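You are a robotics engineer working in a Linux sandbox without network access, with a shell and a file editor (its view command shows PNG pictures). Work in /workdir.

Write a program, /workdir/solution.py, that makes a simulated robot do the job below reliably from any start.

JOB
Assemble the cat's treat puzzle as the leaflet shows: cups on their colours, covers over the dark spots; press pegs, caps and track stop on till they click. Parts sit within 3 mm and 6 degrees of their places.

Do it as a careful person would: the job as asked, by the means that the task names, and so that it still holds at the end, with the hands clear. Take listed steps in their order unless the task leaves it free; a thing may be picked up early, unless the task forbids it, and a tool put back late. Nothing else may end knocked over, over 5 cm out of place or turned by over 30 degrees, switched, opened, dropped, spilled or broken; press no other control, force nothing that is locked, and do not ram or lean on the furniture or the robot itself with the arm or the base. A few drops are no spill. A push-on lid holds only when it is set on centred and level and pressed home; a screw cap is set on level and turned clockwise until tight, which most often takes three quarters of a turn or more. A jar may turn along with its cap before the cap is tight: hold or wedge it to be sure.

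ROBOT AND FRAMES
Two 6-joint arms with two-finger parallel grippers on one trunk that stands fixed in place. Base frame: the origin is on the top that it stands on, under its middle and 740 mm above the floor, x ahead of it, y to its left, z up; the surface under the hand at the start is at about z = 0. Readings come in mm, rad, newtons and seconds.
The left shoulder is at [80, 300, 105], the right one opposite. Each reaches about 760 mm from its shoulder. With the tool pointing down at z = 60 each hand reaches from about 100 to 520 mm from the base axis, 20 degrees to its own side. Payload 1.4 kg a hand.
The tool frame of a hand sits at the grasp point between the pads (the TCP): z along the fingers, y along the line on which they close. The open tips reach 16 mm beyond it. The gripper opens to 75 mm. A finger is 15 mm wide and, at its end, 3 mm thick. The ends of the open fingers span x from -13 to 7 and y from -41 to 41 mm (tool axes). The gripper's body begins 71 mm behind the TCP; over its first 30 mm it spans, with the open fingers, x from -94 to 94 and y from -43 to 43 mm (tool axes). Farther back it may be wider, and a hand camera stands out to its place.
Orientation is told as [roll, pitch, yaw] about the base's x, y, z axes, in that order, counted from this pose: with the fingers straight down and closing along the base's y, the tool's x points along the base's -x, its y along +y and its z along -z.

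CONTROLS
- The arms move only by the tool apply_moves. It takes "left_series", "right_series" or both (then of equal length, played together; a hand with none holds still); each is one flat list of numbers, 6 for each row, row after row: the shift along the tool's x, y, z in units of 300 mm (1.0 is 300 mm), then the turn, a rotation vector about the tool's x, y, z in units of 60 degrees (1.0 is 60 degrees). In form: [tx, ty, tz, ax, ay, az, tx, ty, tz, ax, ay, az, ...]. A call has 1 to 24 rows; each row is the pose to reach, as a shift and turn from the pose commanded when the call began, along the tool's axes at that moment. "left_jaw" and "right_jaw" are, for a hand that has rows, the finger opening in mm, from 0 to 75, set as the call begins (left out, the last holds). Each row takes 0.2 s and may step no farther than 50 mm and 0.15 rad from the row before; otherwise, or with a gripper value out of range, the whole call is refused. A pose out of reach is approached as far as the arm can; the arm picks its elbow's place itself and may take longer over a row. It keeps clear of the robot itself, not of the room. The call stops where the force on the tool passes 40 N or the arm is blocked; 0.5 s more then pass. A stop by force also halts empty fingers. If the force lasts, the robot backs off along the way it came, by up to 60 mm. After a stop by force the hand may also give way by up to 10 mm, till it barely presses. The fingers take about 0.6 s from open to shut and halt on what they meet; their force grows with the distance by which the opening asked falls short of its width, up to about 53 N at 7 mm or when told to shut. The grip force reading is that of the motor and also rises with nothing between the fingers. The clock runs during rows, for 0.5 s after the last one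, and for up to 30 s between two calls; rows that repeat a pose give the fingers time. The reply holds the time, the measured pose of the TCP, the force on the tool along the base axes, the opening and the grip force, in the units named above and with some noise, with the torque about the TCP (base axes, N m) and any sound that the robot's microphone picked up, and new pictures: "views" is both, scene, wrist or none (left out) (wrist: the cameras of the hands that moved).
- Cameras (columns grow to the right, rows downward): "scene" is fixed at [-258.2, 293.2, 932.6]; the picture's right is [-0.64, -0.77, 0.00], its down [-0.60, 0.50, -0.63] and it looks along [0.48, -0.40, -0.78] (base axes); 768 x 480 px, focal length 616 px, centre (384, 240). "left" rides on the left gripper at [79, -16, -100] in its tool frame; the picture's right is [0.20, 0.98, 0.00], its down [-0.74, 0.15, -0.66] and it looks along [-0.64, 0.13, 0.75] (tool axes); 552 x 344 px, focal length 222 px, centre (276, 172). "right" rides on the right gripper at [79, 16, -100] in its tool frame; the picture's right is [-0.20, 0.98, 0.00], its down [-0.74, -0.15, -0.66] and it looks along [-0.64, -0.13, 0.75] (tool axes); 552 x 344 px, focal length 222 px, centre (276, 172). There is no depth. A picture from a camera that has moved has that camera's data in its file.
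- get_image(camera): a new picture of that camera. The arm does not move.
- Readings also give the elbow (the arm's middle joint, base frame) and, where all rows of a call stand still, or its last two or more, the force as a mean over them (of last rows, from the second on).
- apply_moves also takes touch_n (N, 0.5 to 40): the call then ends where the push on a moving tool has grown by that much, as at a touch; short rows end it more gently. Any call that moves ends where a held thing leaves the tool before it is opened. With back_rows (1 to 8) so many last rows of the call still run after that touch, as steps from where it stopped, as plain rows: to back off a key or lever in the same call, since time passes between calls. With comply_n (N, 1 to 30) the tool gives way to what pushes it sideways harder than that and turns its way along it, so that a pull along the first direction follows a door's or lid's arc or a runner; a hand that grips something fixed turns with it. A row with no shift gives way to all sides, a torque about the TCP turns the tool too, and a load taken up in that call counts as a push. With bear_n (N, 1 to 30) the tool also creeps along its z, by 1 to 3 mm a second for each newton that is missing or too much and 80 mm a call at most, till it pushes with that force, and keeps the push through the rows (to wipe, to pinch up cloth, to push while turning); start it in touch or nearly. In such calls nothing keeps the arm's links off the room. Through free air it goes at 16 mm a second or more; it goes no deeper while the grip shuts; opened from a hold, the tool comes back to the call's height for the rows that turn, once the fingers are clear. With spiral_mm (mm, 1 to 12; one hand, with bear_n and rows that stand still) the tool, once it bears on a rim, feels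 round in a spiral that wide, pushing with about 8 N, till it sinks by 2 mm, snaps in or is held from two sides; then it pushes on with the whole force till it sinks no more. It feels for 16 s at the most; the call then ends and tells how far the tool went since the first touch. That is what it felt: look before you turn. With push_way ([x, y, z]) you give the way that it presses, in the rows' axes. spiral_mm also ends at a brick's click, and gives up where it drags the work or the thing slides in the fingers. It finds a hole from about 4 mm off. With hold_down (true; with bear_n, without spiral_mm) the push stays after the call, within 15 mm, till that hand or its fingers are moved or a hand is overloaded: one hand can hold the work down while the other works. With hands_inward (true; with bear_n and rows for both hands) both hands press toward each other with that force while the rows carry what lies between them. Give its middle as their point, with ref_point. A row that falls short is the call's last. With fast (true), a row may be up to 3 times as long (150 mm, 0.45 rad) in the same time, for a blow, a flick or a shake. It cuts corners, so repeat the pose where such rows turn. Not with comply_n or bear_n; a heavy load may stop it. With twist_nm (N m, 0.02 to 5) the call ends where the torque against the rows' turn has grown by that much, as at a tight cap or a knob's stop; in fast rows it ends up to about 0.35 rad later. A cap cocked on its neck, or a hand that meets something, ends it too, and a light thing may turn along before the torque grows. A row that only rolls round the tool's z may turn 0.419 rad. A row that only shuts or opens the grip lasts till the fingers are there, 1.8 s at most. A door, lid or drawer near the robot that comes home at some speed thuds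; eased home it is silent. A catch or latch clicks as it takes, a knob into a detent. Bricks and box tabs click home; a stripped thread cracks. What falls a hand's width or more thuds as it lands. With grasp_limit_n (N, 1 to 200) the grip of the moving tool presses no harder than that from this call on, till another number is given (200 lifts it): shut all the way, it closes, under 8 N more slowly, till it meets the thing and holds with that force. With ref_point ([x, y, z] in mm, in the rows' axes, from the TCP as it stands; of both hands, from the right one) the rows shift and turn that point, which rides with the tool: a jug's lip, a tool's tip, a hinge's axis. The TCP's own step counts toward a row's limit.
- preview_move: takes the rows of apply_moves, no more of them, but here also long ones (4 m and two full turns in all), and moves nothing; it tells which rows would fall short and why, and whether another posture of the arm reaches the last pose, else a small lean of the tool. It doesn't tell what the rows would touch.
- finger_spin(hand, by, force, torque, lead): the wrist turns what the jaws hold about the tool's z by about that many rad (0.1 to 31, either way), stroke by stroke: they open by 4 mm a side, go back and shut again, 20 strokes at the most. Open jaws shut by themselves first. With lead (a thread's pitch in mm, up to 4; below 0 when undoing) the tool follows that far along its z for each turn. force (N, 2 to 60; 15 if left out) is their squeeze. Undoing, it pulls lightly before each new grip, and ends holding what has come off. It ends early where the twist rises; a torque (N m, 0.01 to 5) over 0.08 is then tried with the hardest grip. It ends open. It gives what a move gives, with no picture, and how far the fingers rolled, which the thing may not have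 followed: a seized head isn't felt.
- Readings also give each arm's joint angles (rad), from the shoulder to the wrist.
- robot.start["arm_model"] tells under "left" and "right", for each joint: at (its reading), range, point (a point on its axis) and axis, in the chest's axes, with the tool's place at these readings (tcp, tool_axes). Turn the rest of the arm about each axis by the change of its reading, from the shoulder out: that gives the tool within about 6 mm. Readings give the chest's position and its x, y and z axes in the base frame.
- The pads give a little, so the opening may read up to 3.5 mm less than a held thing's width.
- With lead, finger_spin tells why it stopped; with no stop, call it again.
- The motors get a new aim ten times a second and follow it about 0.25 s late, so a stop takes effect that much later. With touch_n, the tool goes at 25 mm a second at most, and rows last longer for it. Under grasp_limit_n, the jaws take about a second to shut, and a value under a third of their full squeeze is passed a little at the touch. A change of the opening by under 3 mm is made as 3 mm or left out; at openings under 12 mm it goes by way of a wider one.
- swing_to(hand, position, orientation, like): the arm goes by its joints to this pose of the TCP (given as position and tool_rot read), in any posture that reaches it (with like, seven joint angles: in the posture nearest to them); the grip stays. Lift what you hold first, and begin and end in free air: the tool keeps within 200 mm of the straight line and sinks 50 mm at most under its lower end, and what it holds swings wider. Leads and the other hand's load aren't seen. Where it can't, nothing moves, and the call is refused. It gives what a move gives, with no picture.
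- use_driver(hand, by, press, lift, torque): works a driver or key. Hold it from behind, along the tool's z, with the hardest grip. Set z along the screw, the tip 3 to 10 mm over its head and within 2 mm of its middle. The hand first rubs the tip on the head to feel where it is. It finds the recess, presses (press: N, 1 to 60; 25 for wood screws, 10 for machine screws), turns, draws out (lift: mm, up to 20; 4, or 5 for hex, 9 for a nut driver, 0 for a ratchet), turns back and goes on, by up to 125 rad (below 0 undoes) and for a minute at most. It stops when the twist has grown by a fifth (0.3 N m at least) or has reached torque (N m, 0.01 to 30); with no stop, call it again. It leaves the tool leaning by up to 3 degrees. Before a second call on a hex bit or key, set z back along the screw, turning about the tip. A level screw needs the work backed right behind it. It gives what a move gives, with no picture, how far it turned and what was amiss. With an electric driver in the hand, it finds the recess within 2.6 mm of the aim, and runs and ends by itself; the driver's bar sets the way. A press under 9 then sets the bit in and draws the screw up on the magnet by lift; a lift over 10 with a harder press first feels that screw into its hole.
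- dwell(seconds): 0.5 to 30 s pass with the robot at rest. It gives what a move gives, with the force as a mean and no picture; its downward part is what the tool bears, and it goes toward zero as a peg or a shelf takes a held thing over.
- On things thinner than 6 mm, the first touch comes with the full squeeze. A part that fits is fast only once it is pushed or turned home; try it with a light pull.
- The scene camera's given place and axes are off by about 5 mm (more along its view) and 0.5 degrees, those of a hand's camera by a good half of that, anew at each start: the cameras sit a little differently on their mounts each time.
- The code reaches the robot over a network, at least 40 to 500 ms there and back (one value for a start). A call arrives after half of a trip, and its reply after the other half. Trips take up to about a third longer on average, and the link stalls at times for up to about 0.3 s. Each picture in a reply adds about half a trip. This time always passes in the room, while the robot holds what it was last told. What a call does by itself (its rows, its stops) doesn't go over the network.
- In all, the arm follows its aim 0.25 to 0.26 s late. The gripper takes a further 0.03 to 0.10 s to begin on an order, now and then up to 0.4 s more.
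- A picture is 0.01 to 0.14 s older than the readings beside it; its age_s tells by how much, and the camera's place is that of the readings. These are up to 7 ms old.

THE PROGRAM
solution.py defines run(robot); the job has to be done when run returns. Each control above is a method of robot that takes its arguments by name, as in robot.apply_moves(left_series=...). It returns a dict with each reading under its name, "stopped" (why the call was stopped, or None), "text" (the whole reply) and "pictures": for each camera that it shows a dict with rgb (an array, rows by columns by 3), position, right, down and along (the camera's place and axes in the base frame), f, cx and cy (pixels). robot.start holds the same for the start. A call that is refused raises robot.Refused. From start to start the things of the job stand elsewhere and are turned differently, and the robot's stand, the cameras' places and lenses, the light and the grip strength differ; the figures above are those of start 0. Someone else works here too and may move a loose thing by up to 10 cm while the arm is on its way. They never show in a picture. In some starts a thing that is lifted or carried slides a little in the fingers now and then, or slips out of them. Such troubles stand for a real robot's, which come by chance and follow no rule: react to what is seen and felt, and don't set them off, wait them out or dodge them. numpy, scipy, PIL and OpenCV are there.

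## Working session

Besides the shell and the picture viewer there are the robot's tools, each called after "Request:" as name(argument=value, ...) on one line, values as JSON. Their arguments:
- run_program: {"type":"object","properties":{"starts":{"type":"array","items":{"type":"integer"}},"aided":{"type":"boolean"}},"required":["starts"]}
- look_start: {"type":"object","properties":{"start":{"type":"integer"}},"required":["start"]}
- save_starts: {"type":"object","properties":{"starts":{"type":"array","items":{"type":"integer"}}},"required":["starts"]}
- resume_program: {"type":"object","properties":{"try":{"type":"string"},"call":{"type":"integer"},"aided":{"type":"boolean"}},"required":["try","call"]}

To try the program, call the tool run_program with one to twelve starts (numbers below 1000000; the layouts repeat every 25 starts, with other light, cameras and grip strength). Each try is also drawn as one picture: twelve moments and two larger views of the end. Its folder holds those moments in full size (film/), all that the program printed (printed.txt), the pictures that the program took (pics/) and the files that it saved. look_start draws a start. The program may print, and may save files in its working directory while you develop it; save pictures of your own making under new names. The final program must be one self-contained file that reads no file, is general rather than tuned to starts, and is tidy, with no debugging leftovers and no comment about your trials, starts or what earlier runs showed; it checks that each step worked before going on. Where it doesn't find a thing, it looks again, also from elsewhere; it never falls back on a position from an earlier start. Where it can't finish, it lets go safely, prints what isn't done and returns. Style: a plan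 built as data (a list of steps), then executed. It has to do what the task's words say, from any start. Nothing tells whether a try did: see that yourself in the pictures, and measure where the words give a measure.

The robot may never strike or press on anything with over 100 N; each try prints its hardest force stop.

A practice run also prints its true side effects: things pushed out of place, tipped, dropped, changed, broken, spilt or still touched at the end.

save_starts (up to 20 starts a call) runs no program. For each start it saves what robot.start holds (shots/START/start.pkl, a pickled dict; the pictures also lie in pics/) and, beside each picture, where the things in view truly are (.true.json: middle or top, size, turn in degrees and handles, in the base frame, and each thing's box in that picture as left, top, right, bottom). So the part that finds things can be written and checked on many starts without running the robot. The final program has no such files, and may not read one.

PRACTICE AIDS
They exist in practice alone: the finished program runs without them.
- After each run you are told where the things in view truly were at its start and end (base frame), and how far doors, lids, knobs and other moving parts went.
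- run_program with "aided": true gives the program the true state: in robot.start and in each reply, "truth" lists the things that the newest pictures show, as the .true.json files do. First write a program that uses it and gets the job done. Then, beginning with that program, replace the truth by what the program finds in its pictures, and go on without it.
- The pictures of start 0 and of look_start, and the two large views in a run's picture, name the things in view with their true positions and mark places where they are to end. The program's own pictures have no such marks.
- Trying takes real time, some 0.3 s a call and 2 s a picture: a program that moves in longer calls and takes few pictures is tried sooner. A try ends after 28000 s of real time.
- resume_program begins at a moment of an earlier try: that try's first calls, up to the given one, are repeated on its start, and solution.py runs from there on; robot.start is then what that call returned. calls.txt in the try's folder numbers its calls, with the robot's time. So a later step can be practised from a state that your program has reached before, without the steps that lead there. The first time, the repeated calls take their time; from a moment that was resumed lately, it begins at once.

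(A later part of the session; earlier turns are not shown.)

```bash
cd /workdir/src; cat arm.py debug.py
```

```text
from models import *

# ---------------------------------------------------------------- where the hands really are, and moving them
HANDS = ("left", "right")
PLAY = np.array([3.3, 0.6, 0.3, 0.5, 0.6, 1.5]) / 1000  # half the backlash of each joint
STICTION = np.array([4.5, 9.0, 8.5, 6.0, 7.0, 7.5]) / 1000  # how far each joint trails its command
STIFFNESS = np.array([80.0, 80.0, 80.0, 40.0, 10.0, 10.0]) * 1000  # N mm per rad


def read_pose(reply, hand):
    return pose(reply[hand + "_position"], Rotation.from_euler("xyz", reply[hand + "_tool_rot"]).as_matrix() @ DOWN)


def gravity(hand, q):
    """The moment of the arm's weight about each joint, in rough units."""
    shoulder, elbow, knuckle, t = arm_frames(hand, np.asarray(q)[..., None, :] + np.r_[np.zeros((1, 6)), np.eye(6) * 1e-4])
    heights = (0.75 * shoulder + 1.25 * elbow + knuckle)[..., 2] + t[..., 2, :] @ (0.4 * np.r_[-TCP_FROM_WRIST, 1] + (-32, 0, -80, 0.8))
    return (heights[..., :1] - heights[..., 1:]) * 100


def droop_under(load):
    """How far the commands must lead the readings to bear a load."""
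    return load * (0, 0, 0.0035, 0, -0.015, 0) + (0, 0, -0.02, 0, 0, 0)


def jacobian(hand, q, point):
    """How a point that rides with the tool shifts, and the tool turns, for each joint (base axes)."""
    t = forward(hand, q + np.r_[np.zeros((1, 6)), np.eye(6) * 1e-5])
    places = t[:, :3] @ np.r_[point, 1]
    return np.c_[places[1:] - places[0], Rotation.from_matrix(t[1:, :3, :3] @ t[0, :3, :3].T).as_rotvec()].T * 1e5


class Gauge:
    """A Kalman filter for what the readings leave out, learnt from pictures of the board and of the fingers.

    For each hand: joint offsets, sag, backlash, a remainder that fades as the arm moves, the camera's mount and the arm's footing.
    Last come the board's x, y and yaw."""

    LOCAL = 0.0014

    def __init__(self, start):
        self.mounts = {hand: inv(read_pose(start, hand)) @ Picture(start["pictures"][hand]).place for hand in HANDS}
        means = [np.r_[0, 2, -11, 0, 0, 0, 0, 0.55, 2.5, 7.5, -2.5, 0, PLAY * 1000, np.zeros(15), 4.5 * side, -12, 0] / 1000 for side in (1, -1)]
        spread = np.r_[0.015, 0.008, 0.014, [0.04] * 3, 1e-6, 0.0003, 0.0005, 0.003, 0.003, 1e-6, 0.0004 + PLAY / 5, [self.LOCAL] * 6,
                       [3.0] * 3, [0.006] * 3, 20, 20, 10, 0.005, 0.004, 1e-6]
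        self.x, self.cov = np.r_[means[0], means[1], 0, 0, 0], np.diag(np.r_[spread, spread, 10, 10, 0.04] ** 2)
        for hand, base in ARM_BASE.items():
            places = block((200, 300, 400), base[1] * np.array([0, 0.5, 1, 1.5]), (40,))
            q = joints_for(hand, pose(places, DOWN))

            def middle(x):
                tools = [self.tool(hand, read + self.error(hand, gravity(hand, read), 0, x), x) for read in q]
                return pose(np.mean(tools, 0)[..., :3, 3])

            self.learn_place(middle, np.eye(3), places.mean(0), 2.5)

    def terms(self, hand, x=None):
        x = self.x if x is None else x
        return [x[..., k:k + 6] for k in 36 * HANDS.index(hand) + 6 * np.arange(6)]

    def error(self, hand, load, slack, x=None):
        offset, sag, play, local, _, _ = self.terms(hand, x)
        return offset + sag * load - play * slack + local

    def mount(self, hand, x=None):
        return self.mounts[hand] @ twist(self.terms(hand, x)[4])

    def footing(self, hand, x=None):
        base = np.r_[ARM_BASE[hand], 0]
        return pose(base) @ twist(self.terms(hand, x)[5]) @ pose(-base)

    def frames(self, hand, q):
        """The true shoulder, elbow and wrist points and the true tool pose at the true joint angles q."""
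        footing, (*points, tool) = self.footing(hand), arm_frames(hand, q)
        return [carry(footing, p) for p in points] + [footing @ tool]

    def tool(self, hand, q, x=None):
        return self.footing(hand, x) @ forward(hand, q)

    def joints(self, hand, tool):
        return joints_for(hand, inv(self.footing(hand)) @ tool)

    def margin(self, hand, q):
        """How far the nearest joint is from its end, truly or by its reading."""
        return np.minimum(joint_margin(q), joint_margin(q - self.terms(hand)[0]))

    def in_range(self, hand, q, margin):
        """The nearest posture that keeps this margin."""
        offset = self.terms(hand)[0]
        return np.clip(q, JOINT_LOW + np.maximum(offset, 0) + margin, JOINT_HIGH + np.minimum(offset, 0) - margin)

    def board(self, x=None):
        x = self.x if x is None else x
        return pose(x[..., -3:] * (1, 1, 0) + (0, 0, BOARD_TOP), rot(2, x[..., -1]))

    def set_board(self, x, y, yaw):
        self.x[-3:] = x, y, yaw
        self.cov[-3:], self.cov[:, -3:] = 0, 0
        self.cov[-3:, -3:] = np.diag([10.0, 10.0, 0.04]) ** 2

    def loosen_board(self, by):
        self.cov[-3:, -3:] += np.diag([by, by, by / 150]) ** 2

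    def moved(self, hand, turned):
        """Let the local remainder fade after the joints have turned by that much."""
        keep = np.exp(-(turned + 0.3 * turned.max() + 0.004) / 0.5)
        k = 36 * HANDS.index(hand) + 18 + np.arange(6)
        self.x[k] *= keep
        self.cov[k] *= keep[:, None]
        self.cov[:, k] *= keep
        self.cov[k, k] += self.LOCAL ** 2 * (1 - keep ** 2)

    def expect(self, model, x=None):
        """The pose that a model of the state gives, and its slope."""
        x = self.x if x is None else x
        t = model(x)
        near = inv(t) @ model(x + np.eye(len(x)) * 1e-5)
        return t, np.c_[near[:, :3, 3], Rotation.from_matrix(near[:, :3, :3]).as_rotvec()].T * 1e5

    def learn(self, model, guess, spread, fit):
        """Take in an outline fit that began at `guess` with the covariance `spread`."""
        told = np.linalg.inv(fit.cov) - np.linalg.inv(spread)
        pull = np.linalg.solve(spread, untwist(inv(guess) @ fit.t))
        prior, x = np.linalg.inv(self.cov), self.x
        for _ in range(3 if np.linalg.norm(fit.t[:3, 3] - guess[:3, 3]) > 2 else 1):
            t, slope = self.expect(model, x)
            info = prior + slope.T @ told @ slope
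            x = x + np.linalg.solve(info, slope.T @ (pull - told @ untwist(inv(fit.t) @ t)) - prior @ (x - self.x))
        cov = np.linalg.inv(info)
        self.x, self.cov = x, (cov + cov.T) / 2

    def learn_place(self, model, axes, values, noise):
        """Take in where the point that the model gives lies along these axes."""
        t, slope = self.expect(model)
        h = axes @ t[:3, :3] @ slope[:3]
        gain = self.cov @ h.T @ np.linalg.inv(h @ self.cov @ h.T + np.eye(len(h)) * noise ** 2)
        self.x, self.cov = self.x + gain @ (values - axes @ t[:3, 3]), self.cov - gain @ h @ self.cov


class Stance:
    """An arm's readings at one moment, and its true poses then, as the gauge's state x tells them."""

    def __init__(self, gauge, hand, read, slack):
        self.gauge, self.hand, self.read, self.slack, self.load = gauge, hand, read, slack, gravity(hand, read)

    def joints(self, x=None):
        return self.read + self.gauge.error(self.hand, self.load, self.slack, x)

    def tool(self, x=None):
        return self.gauge.tool(self.hand, self.joints(x), x)

    def camera(self, x=None):
        return self.tool(x) @ self.gauge.mount(self.hand, x)


class Arm:
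    """One arm, moved along paths of true joint angles; makes up for sag, friction and backlash."""

    def __init__(self, robot, hand, gauge):
        self.robot, self.hand, self.gauge = robot, hand, gauge
        self.read = joints_for(hand, read_pose(robot.start, hand))
        self.slack = np.zeros(6)
        self.aim = self.read + self.droop(self.read)
        self.lag = np.c_[np.zeros(6), STICTION]
        self.lag_cov = np.tile(np.diag([0.004, 0.002]) ** 2, (6, 1, 1))
        self.opening = self.jaw = robot.start[hand + "_opening"]
        self.reply, self.halted, self.synced = robot.start, False, False
        self.wrist_trail, self.clicks = np.array([0.004, 0.006]), 0

    def droop(self, q):
        return droop_under(gravity(self.hand, q))

    @property
    def q(self):
        return self.stance().joints()

    @property
    def tool(self):
        return self.stance().tool()

    def stance(self):
        return Stance(self.gauge, self.hand, self.read.copy(), self.slack.copy())

    def centred(self):
        """The commands that leave every joint where it is, furthest from slipping either way."""
        return self.read + self.droop(self.read) + self.lag[:, 0]

    def sync(self):
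        """Rows count from the last commanded pose, which is unknown at first and after a stop: command one outright."""
        aim = np.clip(self.centred(), JOINT_LOW + 0.008, JOINT_HIGH - 0.008)
        t = forward(self.hand, aim)
        try:
            reply = self.robot.swing_to(hand=self.hand, position=t[:3, 3].tolist(), like=self.reply[self.hand + "_joint angles"],
                                        orientation=Rotation.from_matrix(t[:3, :3] @ DOWN).as_euler("xyz").tolist())
        except self.robot.Refused:
            return
        self.take(reply, [aim], False)
        self.synced = not reply["stopped"]

    def commands(self, path):
        """Joint commands that drag the joints along a path of true angles."""
        load = gravity(self.hand, path)
        centre, band = self.lag.T
        slack, at, trail = self.slack, self.q, self.aim - self.read - self.droop(self.read) - centre
        out = []
        for q, droop, weight in zip(path, self.droop(path), load):
            go = np.abs(q - at) > 0.0005
            slack, trail = np.where(go, np.sign(q - at), slack), np.where(go, np.sign(q - at) * band, trail)
            at = np.where(go, q, at)
            out.append(at - self.gauge.error(self.hand, weight, slack) + droop + centre + trail)
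        return np.array(out)

    def send(self, aims, jaw=None, look=False, free=True, **options):
        """Play joint commands as rows, in as many calls as that takes; a stop ends it."""
        aims = self.short_steps(np.clip(aims, JOINT_LOW + 0.008, JOINT_HIGH - 0.008))
        self.jaw = self.jaw if jaw is None else float(np.clip(jaw, 0, 75))
        for first in range(0, len(aims), 24):
            batch = aims[first:first + 24]
            rows = [untwist(t) / np.repeat([300, np.pi / 3], 3) for t in inv(forward(self.hand, self.aim)) @ forward(self.hand, batch)]
            asked = {self.hand + "_series": np.ravel(rows).tolist(), **options}
            if jaw is not None and first == 0:
                asked[self.hand + "_jaw"] = self.jaw
            if look and first + 24 >= len(aims):
                asked["views"] = "wrist"
            reply = self.robot.apply_moves(**asked)
            self.halted = bool(reply["stopped"]) or "out of reach" in reply["text"]
            self.take(reply, batch, free and not self.halted)
            if self.halted:
                self.aim, self.synced = self.centred(), False
                break

    def short_steps(self, aims):
        """The same commands with rows put in between where a step would be too long."""
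        out = [self.aim]
        for aim in aims:
            step = untwist(inv(forward(self.hand, out[-1])) @ forward(self.hand, aim))
            count = int(max(np.linalg.norm(step[:3]) / 48, np.linalg.norm(step[3:]) / 0.144)) + 1
            out += list(np.linspace(out[-1], aim, count + 1)[1:])
        return np.array(out[1:])

    def take(self, reply, aims, free):
        """Follow the backlash through the rows, and learn how the joints trail their commands."""
        read = joints_for(self.hand, read_pose(reply, self.hand))
        self.clicks += "snap" in reply["text"] or "click" in reply["text"]
        centre, band = self.lag.T
        at, heading, turned = self.read, np.zeros(6), np.zeros(6)
        pulled = aims - self.droop(aims) - centre if free else []
        for k, aim in enumerate(list(pulled) + [read]):
            now = np.clip(at, aim - band, aim + band) if k < len(pulled) else read
            if k < len(pulled):
                heading = np.where(np.abs(now - at) > 0.0003, np.sign(now - at), heading)
            if k != len(pulled) - 1:
                self.slack = np.clip(self.slack + (now - at) / PLAY, -1, 1)
                turned, at = turned + np.abs(now - at), now
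        self.gauge.moved(self.hand, turned)
        self.lag_cov[:, 0, 0] += 0.0003 ** 2 + np.minimum(turned.max(), 0.5) * 0.002 ** 2
        trail = aims[-1] - read - self.droop(read)
        for j in np.flatnonzero(heading * self.synced):
            h = np.array([1, heading[j]])
            gain = self.lag_cov[j] @ h / (h @ self.lag_cov[j] @ h + (STICTION[j] / 3) ** 2)
            self.lag[j] += gain * np.clip(trail[j] - h @ self.lag[j], -0.02, 0.02)
            self.lag_cov[j] -= np.outer(gain, h @ self.lag_cov[j]) - np.diag([0, 0.0002 ** 2])
        self.lag[:, 1] = np.clip(self.lag[:, 1], STICTION / 3, STICTION * 2)
        self.aim, self.read, self.reply, self.opening = aims[-1], read, reply, reply[self.hand + "_opening"]

    def paced(self, path, speed):
        """Rows along a dense path: `speed` mm a row at the most, easing in and out."""
        path = np.r_[[self.q], path]
        t = forward(self.hand, path)
        turns = Rotation.from_matrix(np.swapaxes(t[:-1, :3, :3], 1, 2) @ t[1:, :3, :3]).magnitude()
        steps = np.maximum(np.linalg.norm(np.diff(t[:, :3, 3], axis=0), axis=1), np.maximum(turns, np.abs(np.diff(path, axis=0)).max(1) * 0.6) * 320)
        along = np.r_[0, np.cumsum(steps + 1e-9)]
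        count = int(along[-1] / speed + 1.6)
        pace = np.minimum(np.minimum(np.arange(count) + 1, 2 * (count - np.arange(count)) - 1), 3.0 if count > 2 else 1.5)
        pace[-1] = min(pace[-1], 1)
        marks = np.cumsum(pace) / pace.sum() * along[-1]
        return np.stack([np.interp(marks, along, column) for column in path.T], -1)

    def follow(self, path, speed=42, rest=0, **options):
        aims = self.commands(self.paced(path, speed))
        self.send(np.r_[aims, np.tile(aims[-1], (rest, 1))], **options)

    def line(self, target, start=None):
        """True joint angles along the straight way to a tool pose."""
        start = self.tool if start is None else start
        turn = Rotation.from_matrix(start[:3, :3].T @ target[:3, :3]).as_rotvec()
        share = np.linspace(0, 1, int(np.linalg.norm(target[:3, 3] - start[:3, 3]) / 8 + np.linalg.norm(turn) * 20) + 2)[1:, None]
        return self.gauge.joints(self.hand, pose(start[:3, 3] + share * (target - start)[:3, 3], start[:3, :3] @ Rotation.from_rotvec(share * turn).as_matrix()))

    def stay(self, rows=1, **options):
        self.send(np.tile(self.centred(), (rows, 1)), free=False, **options)

    def miss(self, target, point):
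        """How far a point that rides with the tool is from its place at the target pose, and the turn that is missing."""
        now = self.tool
        return np.r_[carry(target, point) - carry(now, point), Rotation.from_matrix(target[:3, :3] @ now[:3, :3].T).as_rotvec()]

    def nudge(self, target, point, rows=2, **options):
        """One short move that takes the point to its place at the target pose; the wrist rests if it can."""
        q, miss = self.q, self.miss(target, point)
        slope = jacobian(self.hand, q, point)
        step = np.linalg.solve(slope, miss)
        step[3:] *= np.abs(step[3:]) > 0.007
        step[:3] = np.linalg.solve(slope[:3, :3], miss[:3] - slope[:3, 3:] @ step[3:])
        self.send(self.commands(q + step * np.minimum(np.arange(1, rows + 1) / max(rows - 1, 1), 1)[:, None]), **options)

    def settle(self, target, point, within=0.4, tries=4, **options):
        """Nudge the point until it is there; gives the distance that is left."""
        for _ in range(tries):
            miss = self.miss(target, point)
            if np.linalg.norm(miss[:3]) < within and np.linalg.norm(miss[3:]) < 0.015:
                break
            self.nudge(target, point, **options)
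            if self.halted:
                break
        return np.linalg.norm(self.miss(target, point)[:3])

    def trim(self, point, place, within=0.4, tries=5):
        """With two wrist joints alone, shift a point of the tool till a dip would take it through `place`."""
        for _ in range(tries):
            slope, miss = jacobian(self.hand, self.q, point)[:3], place - carry(self.tool, point)
            step = np.linalg.solve(np.c_[slope[:, 3:5], slope @ self.downward(point)], miss)[:2]
            off = np.abs(step) * np.linalg.norm(slope[:, 3:5], axis=0) > within
            if not off.any():
                break
            back, on = self.centred(), self.centred()
            back[3:5] += off * (step - 0.011 - self.lag[3:5, 1])
            on[3:5] += off * (step + self.wrist_trail)
            wanted = self.read[3:5] + step
            self.send([back, back, on], free=False)
            self.wrist_trail += 0.3 * off * np.clip(wanted - self.read[3:5], -0.006, 0.006)

    def downward(self, point):
        """The turns of the joints that lower a point of the tool by 1 mm: of the shoulder alone, if its lever is long."""
        slope = jacobian(self.hand, self.q, point)
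        return np.eye(6)[1] / -slope[2, 1] if slope[2, 1] < -230 else np.linalg.solve(slope, -np.eye(6)[2]) * (0, 1, 1, 1, 0, 0)

    def dip(self, point, by):
        """Lower a point of the tool with as few joints as may be; a negative amount raises it."""
        turn = self.downward(point) * by
        moving = np.abs(turn) > 0.002
        self.send(self.centred() + np.sign(turn) * moving * self.lag[:, 1] + turn * np.array([[0.25], [0.65], [1]]), free=False)

    def give(self, point):
        """How far the commands must lead the joints for each newton that a point of the tool presses down with."""
        return -jacobian(self.hand, self.q, point)[2] / STIFFNESS

    def stir(self, point, reach, push=0):
        """Circle a point of the tool with the wrist, out to `reach` mm, under the load that it bears; then bear down, and ease off."""
        lever = np.linalg.norm(jacobian(self.hand, self.q, point)[:3, 3:5], axis=0)
        radii = np.r_[np.linspace(1.5, reach, 15), [2.0] * (6 if push else 0)][:, None]
        angles = np.arange(len(radii)) * 1.2
        aims = np.tile(self.aim, (len(radii) + 2, 1))
        aims[:-2, 3:5] += np.c_[np.cos(angles), np.sin(angles)] * (radii / lever + self.lag[3:5, 1])
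        aims[15:-2] += self.give(point) * push * np.minimum(np.arange(1, len(radii) - 14) / 3, 1)[:, None]
        self.send(aims, free=False)
"""development only"""
import sys,time,pickle,os,numpy as np
np.set_printoptions(precision=1,suppress=True,linewidth=200)
class _S: robot=None; f=None; n=0; only=None; pics=True
def dbg(*a):
    if _S.robot is None: return
    if _S.f is None: _S.f=open('dbg.txt','w',buffering=1)
    print('%d'%_S.robot.n,*[round(float(x),1) if isinstance(x,(float,np.floating)) else x for x in a],file=_S.f)
class _Log:
    def __init__(s,r): s._r=r; s.start=r.start; s.Refused=r.Refused; s.n=0; s.truth=r.start.get('truth'); s.out=open('calls.pkl','wb'); s.clock=0
    def __getattr__(s,name):
        f=getattr(s._r,name)
        def g(**k):
            try: o=f(**k)
            except s.Refused as e: dbg('REFUSED',name,e); raise
            s.n+=1; s.clock=o.get('clock',s.clock)
            s.truth=o.get('truth') or s.truth
            pickle.dump(dict(n=s.n,name=name,args=k,o={a:b for a,b in o.items() if a not in('pictures',)}),s.out); s.out.flush()
            extra=' / '.join(l for l in o.get('text','').split('\n') if not l.startswith(('clock','left_','right_','chest','picture','left:','right:','scene:')) and l.strip())
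            if o.get('stopped') or 'heard' in extra or 'out of reach' in extra: dbg('   !!',o.get('stopped') or '',extra[:200])
            return o
        return g
def dbg_wrap(r):
    _S.robot=_Log(r)
    if getattr(_S,'resume',None): _S.robot.start=pickle.load(open('/workdir/shots/0/start.pkl','rb'))
    return _S.robot
def dbg_plan(P): return [s for k,s in enumerate(P) if _S.only is None or k in _S.only]
def _shot(pic,items,tag):
    if not _S.pics or _S.robot is None: return
    import cv2; from see import outline,carry
    im=cv2.resize((pic.rgb*255).astype(np.uint8),None,fx=2,fy=2,interpolation=cv2.INTER_CUBIC)
    for S,t,hid in items:
        pts,n,o=outline(pic,S,t,hid)
        for p in pic.project(carry(t,pts)): cv2.circle(im,tuple(np.round((p+.5)*2-.5).astype(int).tolist()),0,(255,0,255),-1)
    os.makedirs('o',exist_ok=True); cv2.imwrite('o/%04d_%s.jpg'%(_S.robot.n,tag),im[::-1,::-1,::-1],[cv2.IMWRITE_JPEG_QUALITY,92])
def _keep(pic,tag,**k):
    if not _S.pics or _S.robot is None: return
    os.makedirs('k',exist_ok=True); st=pic.stance
    pickle.dump(dict(rgb=(pic.rgb*255).round().astype(np.uint8),f=pic.f,centre=pic.centre,gripper=np.packbits(pic.blind>0),camera=st.camera(),mount=st.gauge.mount(st.hand),board=st.gauge.board(),truth=_S.robot.truth,**k),open('k/%04d_%s.pkl'%(_S.robot.n,tag),'wb'))
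def _near(kind,c):
    T=[t for t in _S.robot.truth or [] if kind in t['name']]
    return min(T,key=lambda t:np.linalg.norm(np.array(t['centre'])-c)) if T else None
def _centre(part,t):
    from kin import carry
    return carry(t,(23*(part.kind=='cover'),0,part.length/2))
def _board():
    from kin import pose,rot
    b=_near('board',0); _S.B=pose((*b['centre'][:2],30),rot(2,np.radians(b['yaw']))) if b else getattr(_S,'B',None); return _S.B
def _true(part,c,goal):
    from kin import carry,inv
    t=_near(part.kind,c); B=_board()
    return 'true %s t%s'%(carry(inv(B),t['centre'])-_centre(part,goal),t['tilt'])+(' y%.0f'%((t['yaw']-np.degrees(np.arctan2(B[1,0],B[0,0]))+90)%180-90) if not part.round else '') if t and B is not None else ''
def dbg_true(F):
    H=F.hands
    return _true(H.part,_centre(H.part,H.arm.tool@H.held),H.part.goal) if H.part and _S.robot.truth else ''
def dbg_held(H,pic,shapes,near,fit):
    from see import untwist,inv,carry
    from plan import PAD
    eye=inv(H.gauge.mount(H.arm.hand)); g=eye@H.taken; m=inv(eye)@fit.t@inv(H.taken)
    dbg('held %d/%d'%(near.agree,near.seen),carry(m,PAD)-PAD,np.degrees(untwist(m)[3:]),'SLID %d/%d'%(fit.agree,fit.seen) if fit is not near else '')
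    _S.item=(shapes,fit.t,pic.blind); _shot(pic,[_S.item],'held'); _keep(pic,'held',kind=H.part.kind,colour=H.part.colour,guess=g,doubt=0)
def dbg_step(J,name):
    dbg('=====',name,'clock %.0f cpu %.0f'%(_S.robot.clock,time.process_time()))
    os.makedirs('s',exist_ok=True)
    class P(pickle.Pickler):
        def persistent_id(s,o): return 'robot' if o is _S.robot else 'start' if o is _S.robot.start else None
    f='s/%04d.pkl'%_S.robot.n
    if not os.path.exists(f):
        J.survey.__dict__.pop('take_stock',None)
        with open(f,'wb') as o: P(o).dump((J,name,{k:v for k,v in _S.robot.start.items()}))
def dbg_resume(J,P):
    if _S.only is not None: P[:]=[s for k,s in enumerate(P) if k in _S.only]+[]
    left=list(P)
    if not getattr(_S,'resume',None): return J,left
    class U(pickle.Unpickler):
        def persistent_load(s,k): return _S.robot if k=='robot' else _S.robot.start
    J,name,start=U(open(_S.resume,'rb')).load(); _S.robot.start=start; _S.robot.n=int(_S.resume[-8:-4]); J.survey.take_stock=lambda c:None
    return J,left[[s[0] for s in left].index(name):]
def dbg_end(J): dbg('END clock %.0f cpu %.0f'%(_S.robot.clock,time.process_time()))
def dbg_board(F,pic,fit,reach):
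    from find import BOARD
    dbg('board %d/%d'%(fit.agree,fit.seen),reach or '',F.gauge.x[-3:]*(1,1,57.3))
    if F.hands.part or not fit.trusted: _shot(pic,[(BOARD,fit.t,pic.hidden)]+[_S.item]*bool(F.hands.part),'held')
def dbg_part(J,pic,part,fits,f):
    c=_centre(part,f.pose); t=_near(part.kind,c) if _S.robot else None
    dbg('part',['%d/%d'%(f.agree,f.seen) for f in fits],(f.pose-part.t)[:3,3],'axis %.0f'%np.degrees(np.arctan2(*f.pose[1::-1,2 if abs(f.pose[2,2])<.7 else 0])),('true',c-t['centre'],t['yaw'],t['tilt']) if t else '')
    _shot(pic,[(part.shapes,f.t,pic.blind)],'part'); _keep(pic,'part',kind=part.kind,colour=part.colour,guess=part.t,t=f.t)
def dbg_done(J,pic,part,fit,edges,col):
    from see import inv,carry; from find import BOARD
    B=J.world.gauge.board()
    dbg('DONE %d/%d c%.2f'%(fit.agree,fit.seen,col),carry(inv(B)@fit.pose,part.grip)-carry(part.goal,part.grip),_true(part,_centre(part,B@part.t),part.goal) if _S.robot.truth else '')
    _shot(pic,[(edges,fit.t,pic.blind),(BOARD,inv(pic.stance.camera())@B,pic.hidden)],'done'); _keep(pic,'done',kind=part.kind,colour=part.colour,guess=B@part.t)
def dbg_stock(S):
    dbg('stock',' '.join('%s(%.0f,%.0f)%.1f'%(p.colour[:3],*p.middle()[:2],p.worth) for p in S.world.parts),len(S.views),'views clock %.0f cpu %.0f'%(_S.robot.clock,time.process_time()))
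def dbg_trace(e):
    import traceback
    if isinstance(e,ValueError): print(''.join(traceback.format_exception(e)[-4:]))
```

```bash
cd /workdir/tmp; cat d.sh v.py st.py k.py fin.py g8.py; cd ../runs; ls -d 027*; ls 027_start29 | head -20
```

```text
#!/bin/bash
# d.sh RUN a b [exclude-regex]
awk -v a=$2 -v b=$3 '$1>=a && $1<=b' /workdir/runs/$1/dbg.txt | grep -v "${4:-XXXX}" | sed 's/\[ */[/g; s/  */ /g; s/ \]/]/g; s/np.float64//g' | cut -c1-${W:-150}
"v.py RUN cols halfsize zoom n1 n2 ... : raw crops round the part (k/*.pkl); prefix o = overlay"
import sys,glob,pickle; sys.path.insert(0,'/workdir/src')
from vw import *
def kept(run,n):
    f=sorted(glob.glob(f'/workdir/runs/{run}/k/{int(n):04d}_*'))[0]; return f,pickle.load(open(f,'rb'))
def centre(d):
    p=Part(d['kind'],d['colour']); t=d.get('t',d['guess'] if 'doubt' in d else inv(d['camera'])@d['guess']); c=carry(t,p.points.mean(0)); return c[:2]/c[2]*d['f']+d['centre']
if __name__=='__main__':
    run,cols,h,z=sys.argv[1],int(sys.argv[2]),int(sys.argv[3]),float(sys.argv[4]); ims=[]; gam=float(os.environ.get('G',1))
    for a in sys.argv[5:]:
        if '_' in a: run=a; continue
        f,d=kept(run,a.lstrip('o')); px=centre(d); im=d['rgb']; s=1
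        if a[0]=='o': im=cv2.imread(f.replace('/k/','/o/').replace('.pkl','.jpg'))[::-1,::-1,::-1]; s=2
        M=np.array([[s/z,0,(px[0]-h)*s],[0,s/z,(px[1]-h)*s]]); n=int(2*h*z)
        im=(cv2.warpAffine(im.copy(),M,(n,n),flags=cv2.WARP_INVERSE_MAP|cv2.INTER_CUBIC)[::-1,::-1]/255.).astype(np.float32)**gam; im=im.copy()
        cv2.putText(im,run[-2:]+' '+f.split('/')[-1][:-4],(2,12),0,.4,(1,1,0)); ims.append(im)
    tile(ims,cols)
import sys,pickle; sys.path.insert(0,'/workdir/src')
from job import *
np.set_printoptions(precision=1,suppress=True,linewidth=200)
class Rb: pass
import __main__
class Refused(Exception): pass
__main__.Refused=Refused
def state(run,n):
    R=Rb(); R.start={}
    class U(pickle.Unpickler):
        def persistent_load(s,k): return R if k=='robot' else R.start
    J,name,start=U(open(f'/workdir/runs/{run}/s/{int(n):04d}.pkl','rb')).load(); R.start.update(start); return J
import sys,glob,pickle; sys.path.insert(0,'/workdir/src')
from vw import *
np.set_printoptions(precision=1,suppress=True,linewidth=200)
def K(run,n):
    f=sorted(glob.glob(f'/workdir/runs/{run}/k/{int(n):04d}_*'))[0]; return Kf(f)
def Kf(f):
    d=pickle.load(open(f,'rb')); p=Picture.__new__(Picture); p.rgb=d['rgb']; revive(p); p.f=d['f']; p.centre=d['centre']; p.height,p.width=p.rgb.shape[:2]
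    p.gripper=np.unpackbits(d['gripper']).reshape(p.height,p.width); p.hidden=p.blind=p.gripper; d['file']=f; return p,d
def generic(S): return [Shape(s.points,None,solid=s.solid,weight=s.weight) for s in S]
"fin.py RUN-prefix: last true errors of each goal (aided runs)"
from cl import *
from job import PLAN,Part,KIND_OF
import glob,re
for d in sorted(glob.glob('/workdir/runs/'+sys.argv[1]+'*')):
    run=d.split('/')[-1]; C=calls(run); B=None; last={}
    for n,c in C.items():
        T=c['o'].get('truth') or []
        for t in T:
            if 'board' in t['name']: B=pose((*t['centre'][:2],30),rot(2,deg(t['yaw']))); by=t['yaw']
        for name,col,place,_,_ in PLAN:
            k=KIND_OF[col]; P=Part(k,col); g=np.add(place,(23*(k=='cover'),0,P.length/2))
            for t in T:
                if k in t['name'] and B is not None:
                    e=carry(inv(B),t['centre'])-g
                    if np.linalg.norm(e[:2])<15: last[name]=(e,(t['yaw']-by+90)%180-90 if not P.round else t['tilt'])
    out=[]
    for name,(e,a) in last.items():
        if np.linalg.norm(e[:2])>1.9 or abs(e[2])>1.2 or abs(a)>2.5: out.append(f'{name} {e} {a}')
    s=open(d+'/dbg.txt').read()
    print(run,len(last),'calls',len(C),'aimed',s.count('aimed'),'troubles',s.count('TROUBLE'),'|',' ; '.join(out))
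from st import *
import glob
def pic_of(d):
    p=Picture(dict(rgb=d['rgb'],f=d['f'],cx=d['centre'][0]+.5,cy=d['centre'][1]+.5,right=(1,0,0),down=(0,1,0),along=(0,0,1),position=(0,0,0)))
    p.blind=np.unpackbits(d['gripper'])[:p.height*p.width].reshape(p.height,p.width); p.hidden=p.blind; return p
if __name__=='__main__':
  R={}
  for f in sorted(glob.glob('/workdir/runs/02[2356]_*/k/*_part.pkl')):
    d=pickle.load(open(f,'rb')); p=pic_of(d); P=Part(d['kind'],d['colour']); t=d['t']
    sp=in_own_axes(t,1.5,0.02)
    a=fit_outline(p,P.shapes,t,sp,(2,2),hidden=p.blind); b=fit_outline(p,P.edges,t,sp,(2,2),hidden=p.blind)
    body=p.cover([carry(t,s.points) for s in P.edges])>p.blind*9
    col=likeness(p.hsv[body],P.colour).mean() if body.sum()>1 else 0
    R.setdefault(d['colour'],[]).append((a.share,b.share,col,a.agree))
    if a.share<.62 or col<.5: print(f[14:-9],d['colour'],'%.2f %.2f %.2f'%(a.share,b.share,col),a.agree)
  for k,v in R.items(): print(k,len(v),np.round(np.percentile(v,[3,20,50],axis=0).T,2).tolist())
027_start28
027_start29
027_start30
027_start31
027_start32
027_start33
calls.pkl
calls.txt
dbg.txt
film
film.png
k
o
pics
printed.txt
s
solution.py
```

```bash
cd /workdir/tmp; grep -n "=====" ../runs/027_start29/dbg.txt | tail -8; W=170 ./d.sh 027_start29 615 720 "^[0-9]* board"
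```

```text
665:709 ===== peg 4 clock 1714 cpu 156
666:709 ===== peg 5 clock 1714 cpu 156
667:709 ===== peg 6 clock 1714 cpu 156
668:709 ===== peg 7 clock 1714 cpu 156
669:709 ===== red cup clock 1714 cpu 156
670:709 ===== yellow cup clock 1714 cpu 156
671:709 ===== green cup clock 1714 cpu 156
672:709 ===== blue cup clock 1714 cpu 156
615 sink [0.6 -1.5 8.5] true [0. -1. 10.] t1
616 sink [0.4 -1. 8.1] true [0. -1. 10.] t1
617 sink [-1.5 -1.7 7.9] stirred true [-1. -1. 10.] t1
619 held 67/72 [0.4 -0.1 0.2] [0. 0.2 0.] 
624 aimed [-0.2 0.2] [0.6 -0.4 18.3] tilt 0.5 bias [0. 0. 0.]
625 sink [0.8 -1. 9.1] true [1. -1. 10.] t1
626 sink [0.7 -0.7 8.6] true [1. -1. 10.] t1
627 sink [0. -0.2 -0.6] stirred true [1. 0. 0.] t1
628 held 36/65 [0.2 -0. 0.2] [0. 0. -0.] 
628 in [0.9 -0.2 -0.4] true [1. 0. 0.] t1
631 DONE 72/82 c0.59 [-0.7 -0. -0.] true [1. 0. 0.] t0
631 ===== blue cup clock 1539 cpu 143
631 take right cost 4.3 lean -15 roll 0 open 58 [307.1 119.7 21.9] 0
632 part ['37/97', '52/97'] [-4.3 -1.8 -0.4] axis -4 ('true', array([-5.2, -0.1, -0.4]), -138.0, 0)
635 grasp [-0.5 0.5 -0.5] opening 42.2 26.2
636 held 31/78 [-0.2 -0. 2.1] [0. -17.2 0.] SLID 62/73
637 held 43/73 [1.7 0.1 -3.9] [-0.1 0.1 -0.] SLID 62/73
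637 TROUBLE the part has shifted in the fingers
640 held 43/73 [0. 0. 2.3] [-0. -0. 0.] SLID 54/73
641 held 60/73 [-0.1 0.1 0.] [-0.1 -0. 0.] 
641 aimed [-0.2 -0.2] [-0.6 0.3 17.7] tilt 0.1 bias [0. 0. 0.]
642 sink [0.2 -1. 8.] true [-3. -1. 9.] t17
643 sink [-0.8 -0.3 3.9] true [-4. 0. 6.] t17
644 sink [-0.9 -0.2 3.7] true [-4. 0. 6.] t17
645 sink [0. 0. 3.2] stirred true [-4. 0. 6.] t17
647 held 55/73 [-0. 0.1 0.] [-0.1 -0. 0.] 
647 aimed [0.2 0.2] [-0.7 1.2 19.6] tilt 0.1 bias [0. 0. 0.]
648 sink [0.6 -1.1 9.2] true [-3. -1. 11.] t17
649 sink [0.2 -0.4 5.4] true [-3. 0. 7.] t18
650 sink [0.2 -0.4 5.1] true [-3. 0. 7.] t18
651 sink [1. -0.2 4.5] stirred true [-3. -1. 7.] t18
653 held 59/73 [-0. 0.1 0.] [-0.1 -0. 0.] 
658 aimed [-0.2 0.2] [-1.8 2.3 20.8] tilt 0.1 bias [0. 0. 0.]
659 sink [-0.2 -0.6 8.8] true [-3. 0. 10.] t18
660 sink [-0.7 -0.1 3.9] true [-4. 0. 5.] t18
661 sink [-0.6 0.1 3.4] true [-4. 0. 5.] t18
662 sink [-0.6 0. 3.1] stirred true [-4. 0. 5.] t18
664 held 62/74 [0.3 0. 0.1] [-0. 0.2 0.] 
667 aimed [1. -1.] [0.7 0.1 16.8] tilt 0.2 bias [0. 0. 0.]
668 sink [2.2 -2.3 6.7] true [-1. -2. 8.] t18
669 sink [1.3 -0.9 5.7] true [-2. -1. 8.] t18
670 sink [2.8 -0.4 5.2] stirred true [-2. -1. 8.] t18
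672 held 59/73 [-0. 0.1 -0.] [-0.1 -0. 0.] 
677 aimed [-1.4 0.6] [-2.4 3.1 20.3] tilt 0.0 bias [0. 0. 0.]
678 sink [-0.5 -0.4 8.1] true [-3. 0. 10.] t18
679 sink [-1.1 -0.3 3.9] true [-4. 0. 5.] t18
680 sink [-1.2 -0.2 3.6] true [-4. 0. 5.] t18
681 sink [-0.4 -0.1 3.1] stirred true [-4. 0. 5.] t18
683 held 61/74 [0.1 0. 0.] [-0. 0.1 0.] 
686 aimed [1. 1.4] [0.8 2. 15.3] tilt 0.4 bias [0. 0. 0.]
687 sink [1.6 0.6 9.7] true [-1. 0. 12.] t18
688 sink [1.8 0.5 6.] true [-1. 0. 8.] t18
689 sink [2.2 0.5 5.5] true [-1. 0. 8.] t18
690 sink [3. 0.8 5.3] stirred true [-1. 0. 8.] t18
692 held 57/73 [-0.1 0. -0.] [0. -0.1 0.] 
697 aimed [-1. -1.8] [-1.6 -1.5 18.5] tilt 0.4 bias [0. 0. 0.]
698 sink [-0.7 -1.9 9.1] true [-4. -2. 11.] t18
699 sink [-1.3 -0.6 3.6] true [-4. -1. 6.] t18
700 sink [-1. -0.4 3.1] true [-4. -1. 6.] t18
701 held 39/70 [-0. 0. -0.] [-0. -0. 0.] 
701 in [-1.1 -1.3 3.8] true [-4. -1. 6.] t18
704 DONE 44/79 c0.66 [-4.4 -2.2 0.1] true [-4. -1. 6.] t17
704 ===== slider 1 clock 1694 cpu 153
705 DONE 67/92 c0.93 [0.3 -0.6 -0.1] true [0.6 0. 0.] t0 y1
705 ===== slider 2 clock 1698 cpu 154
706 DONE 82/126 c0.96 [-0.5 -1.1 0.1] true [-0. 0. 0.] t0 y-1
706 ===== slider 3 clock 1702 cpu 154
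707 DONE 64/98 c0.93 [-0.1 -1.2 0.] true [-0.6 0. 0.] t0 y0
707 ===== track stop clock 1708 cpu 155
707 ===== cover 1 clock 1708 cpu 155
708 DONE 88/95 c0.76 [-0.9 0. -0.1] true [-1. 0. 0.] t0 y0
708 ===== cover 2 clock 1712 cpu 156
709 DONE 93/96 c0.75 [0.5 -0.1 -0.1] true [1. 0. 0.] t0 y0
709 ===== cap 1 clock 1714 cpu 156
709 ===== cap 2 clock 1714 cpu 156
709 ===== peg 1 clock 1714 cpu 156
709 ===== peg 2 clock 1714 cpu 156
709 ===== peg 3 clock 1714 cpu 156
709 ===== peg 4 clock 1714 cpu 156
709 ===== peg 5 clock 1714 cpu 156
709 ===== peg 6 clock 1714 cpu 156
709 ===== peg 7 clock 1714 cpu 156
709 ===== red cup clock 1714 cpu 156
709 ===== yellow cup clock 1714 cpu 156
709 ===== green cup clock 1714 cpu 156
709 ===== blue cup clock 1714 cpu 156
710 END clock 1718 cpu 156
```

```bash
cd /workdir/tmp; G=0.8 python v.py 027_start29 4 90 2 o632 o636 o637 o640 632 636 641 704
```

```text
(no output)
```

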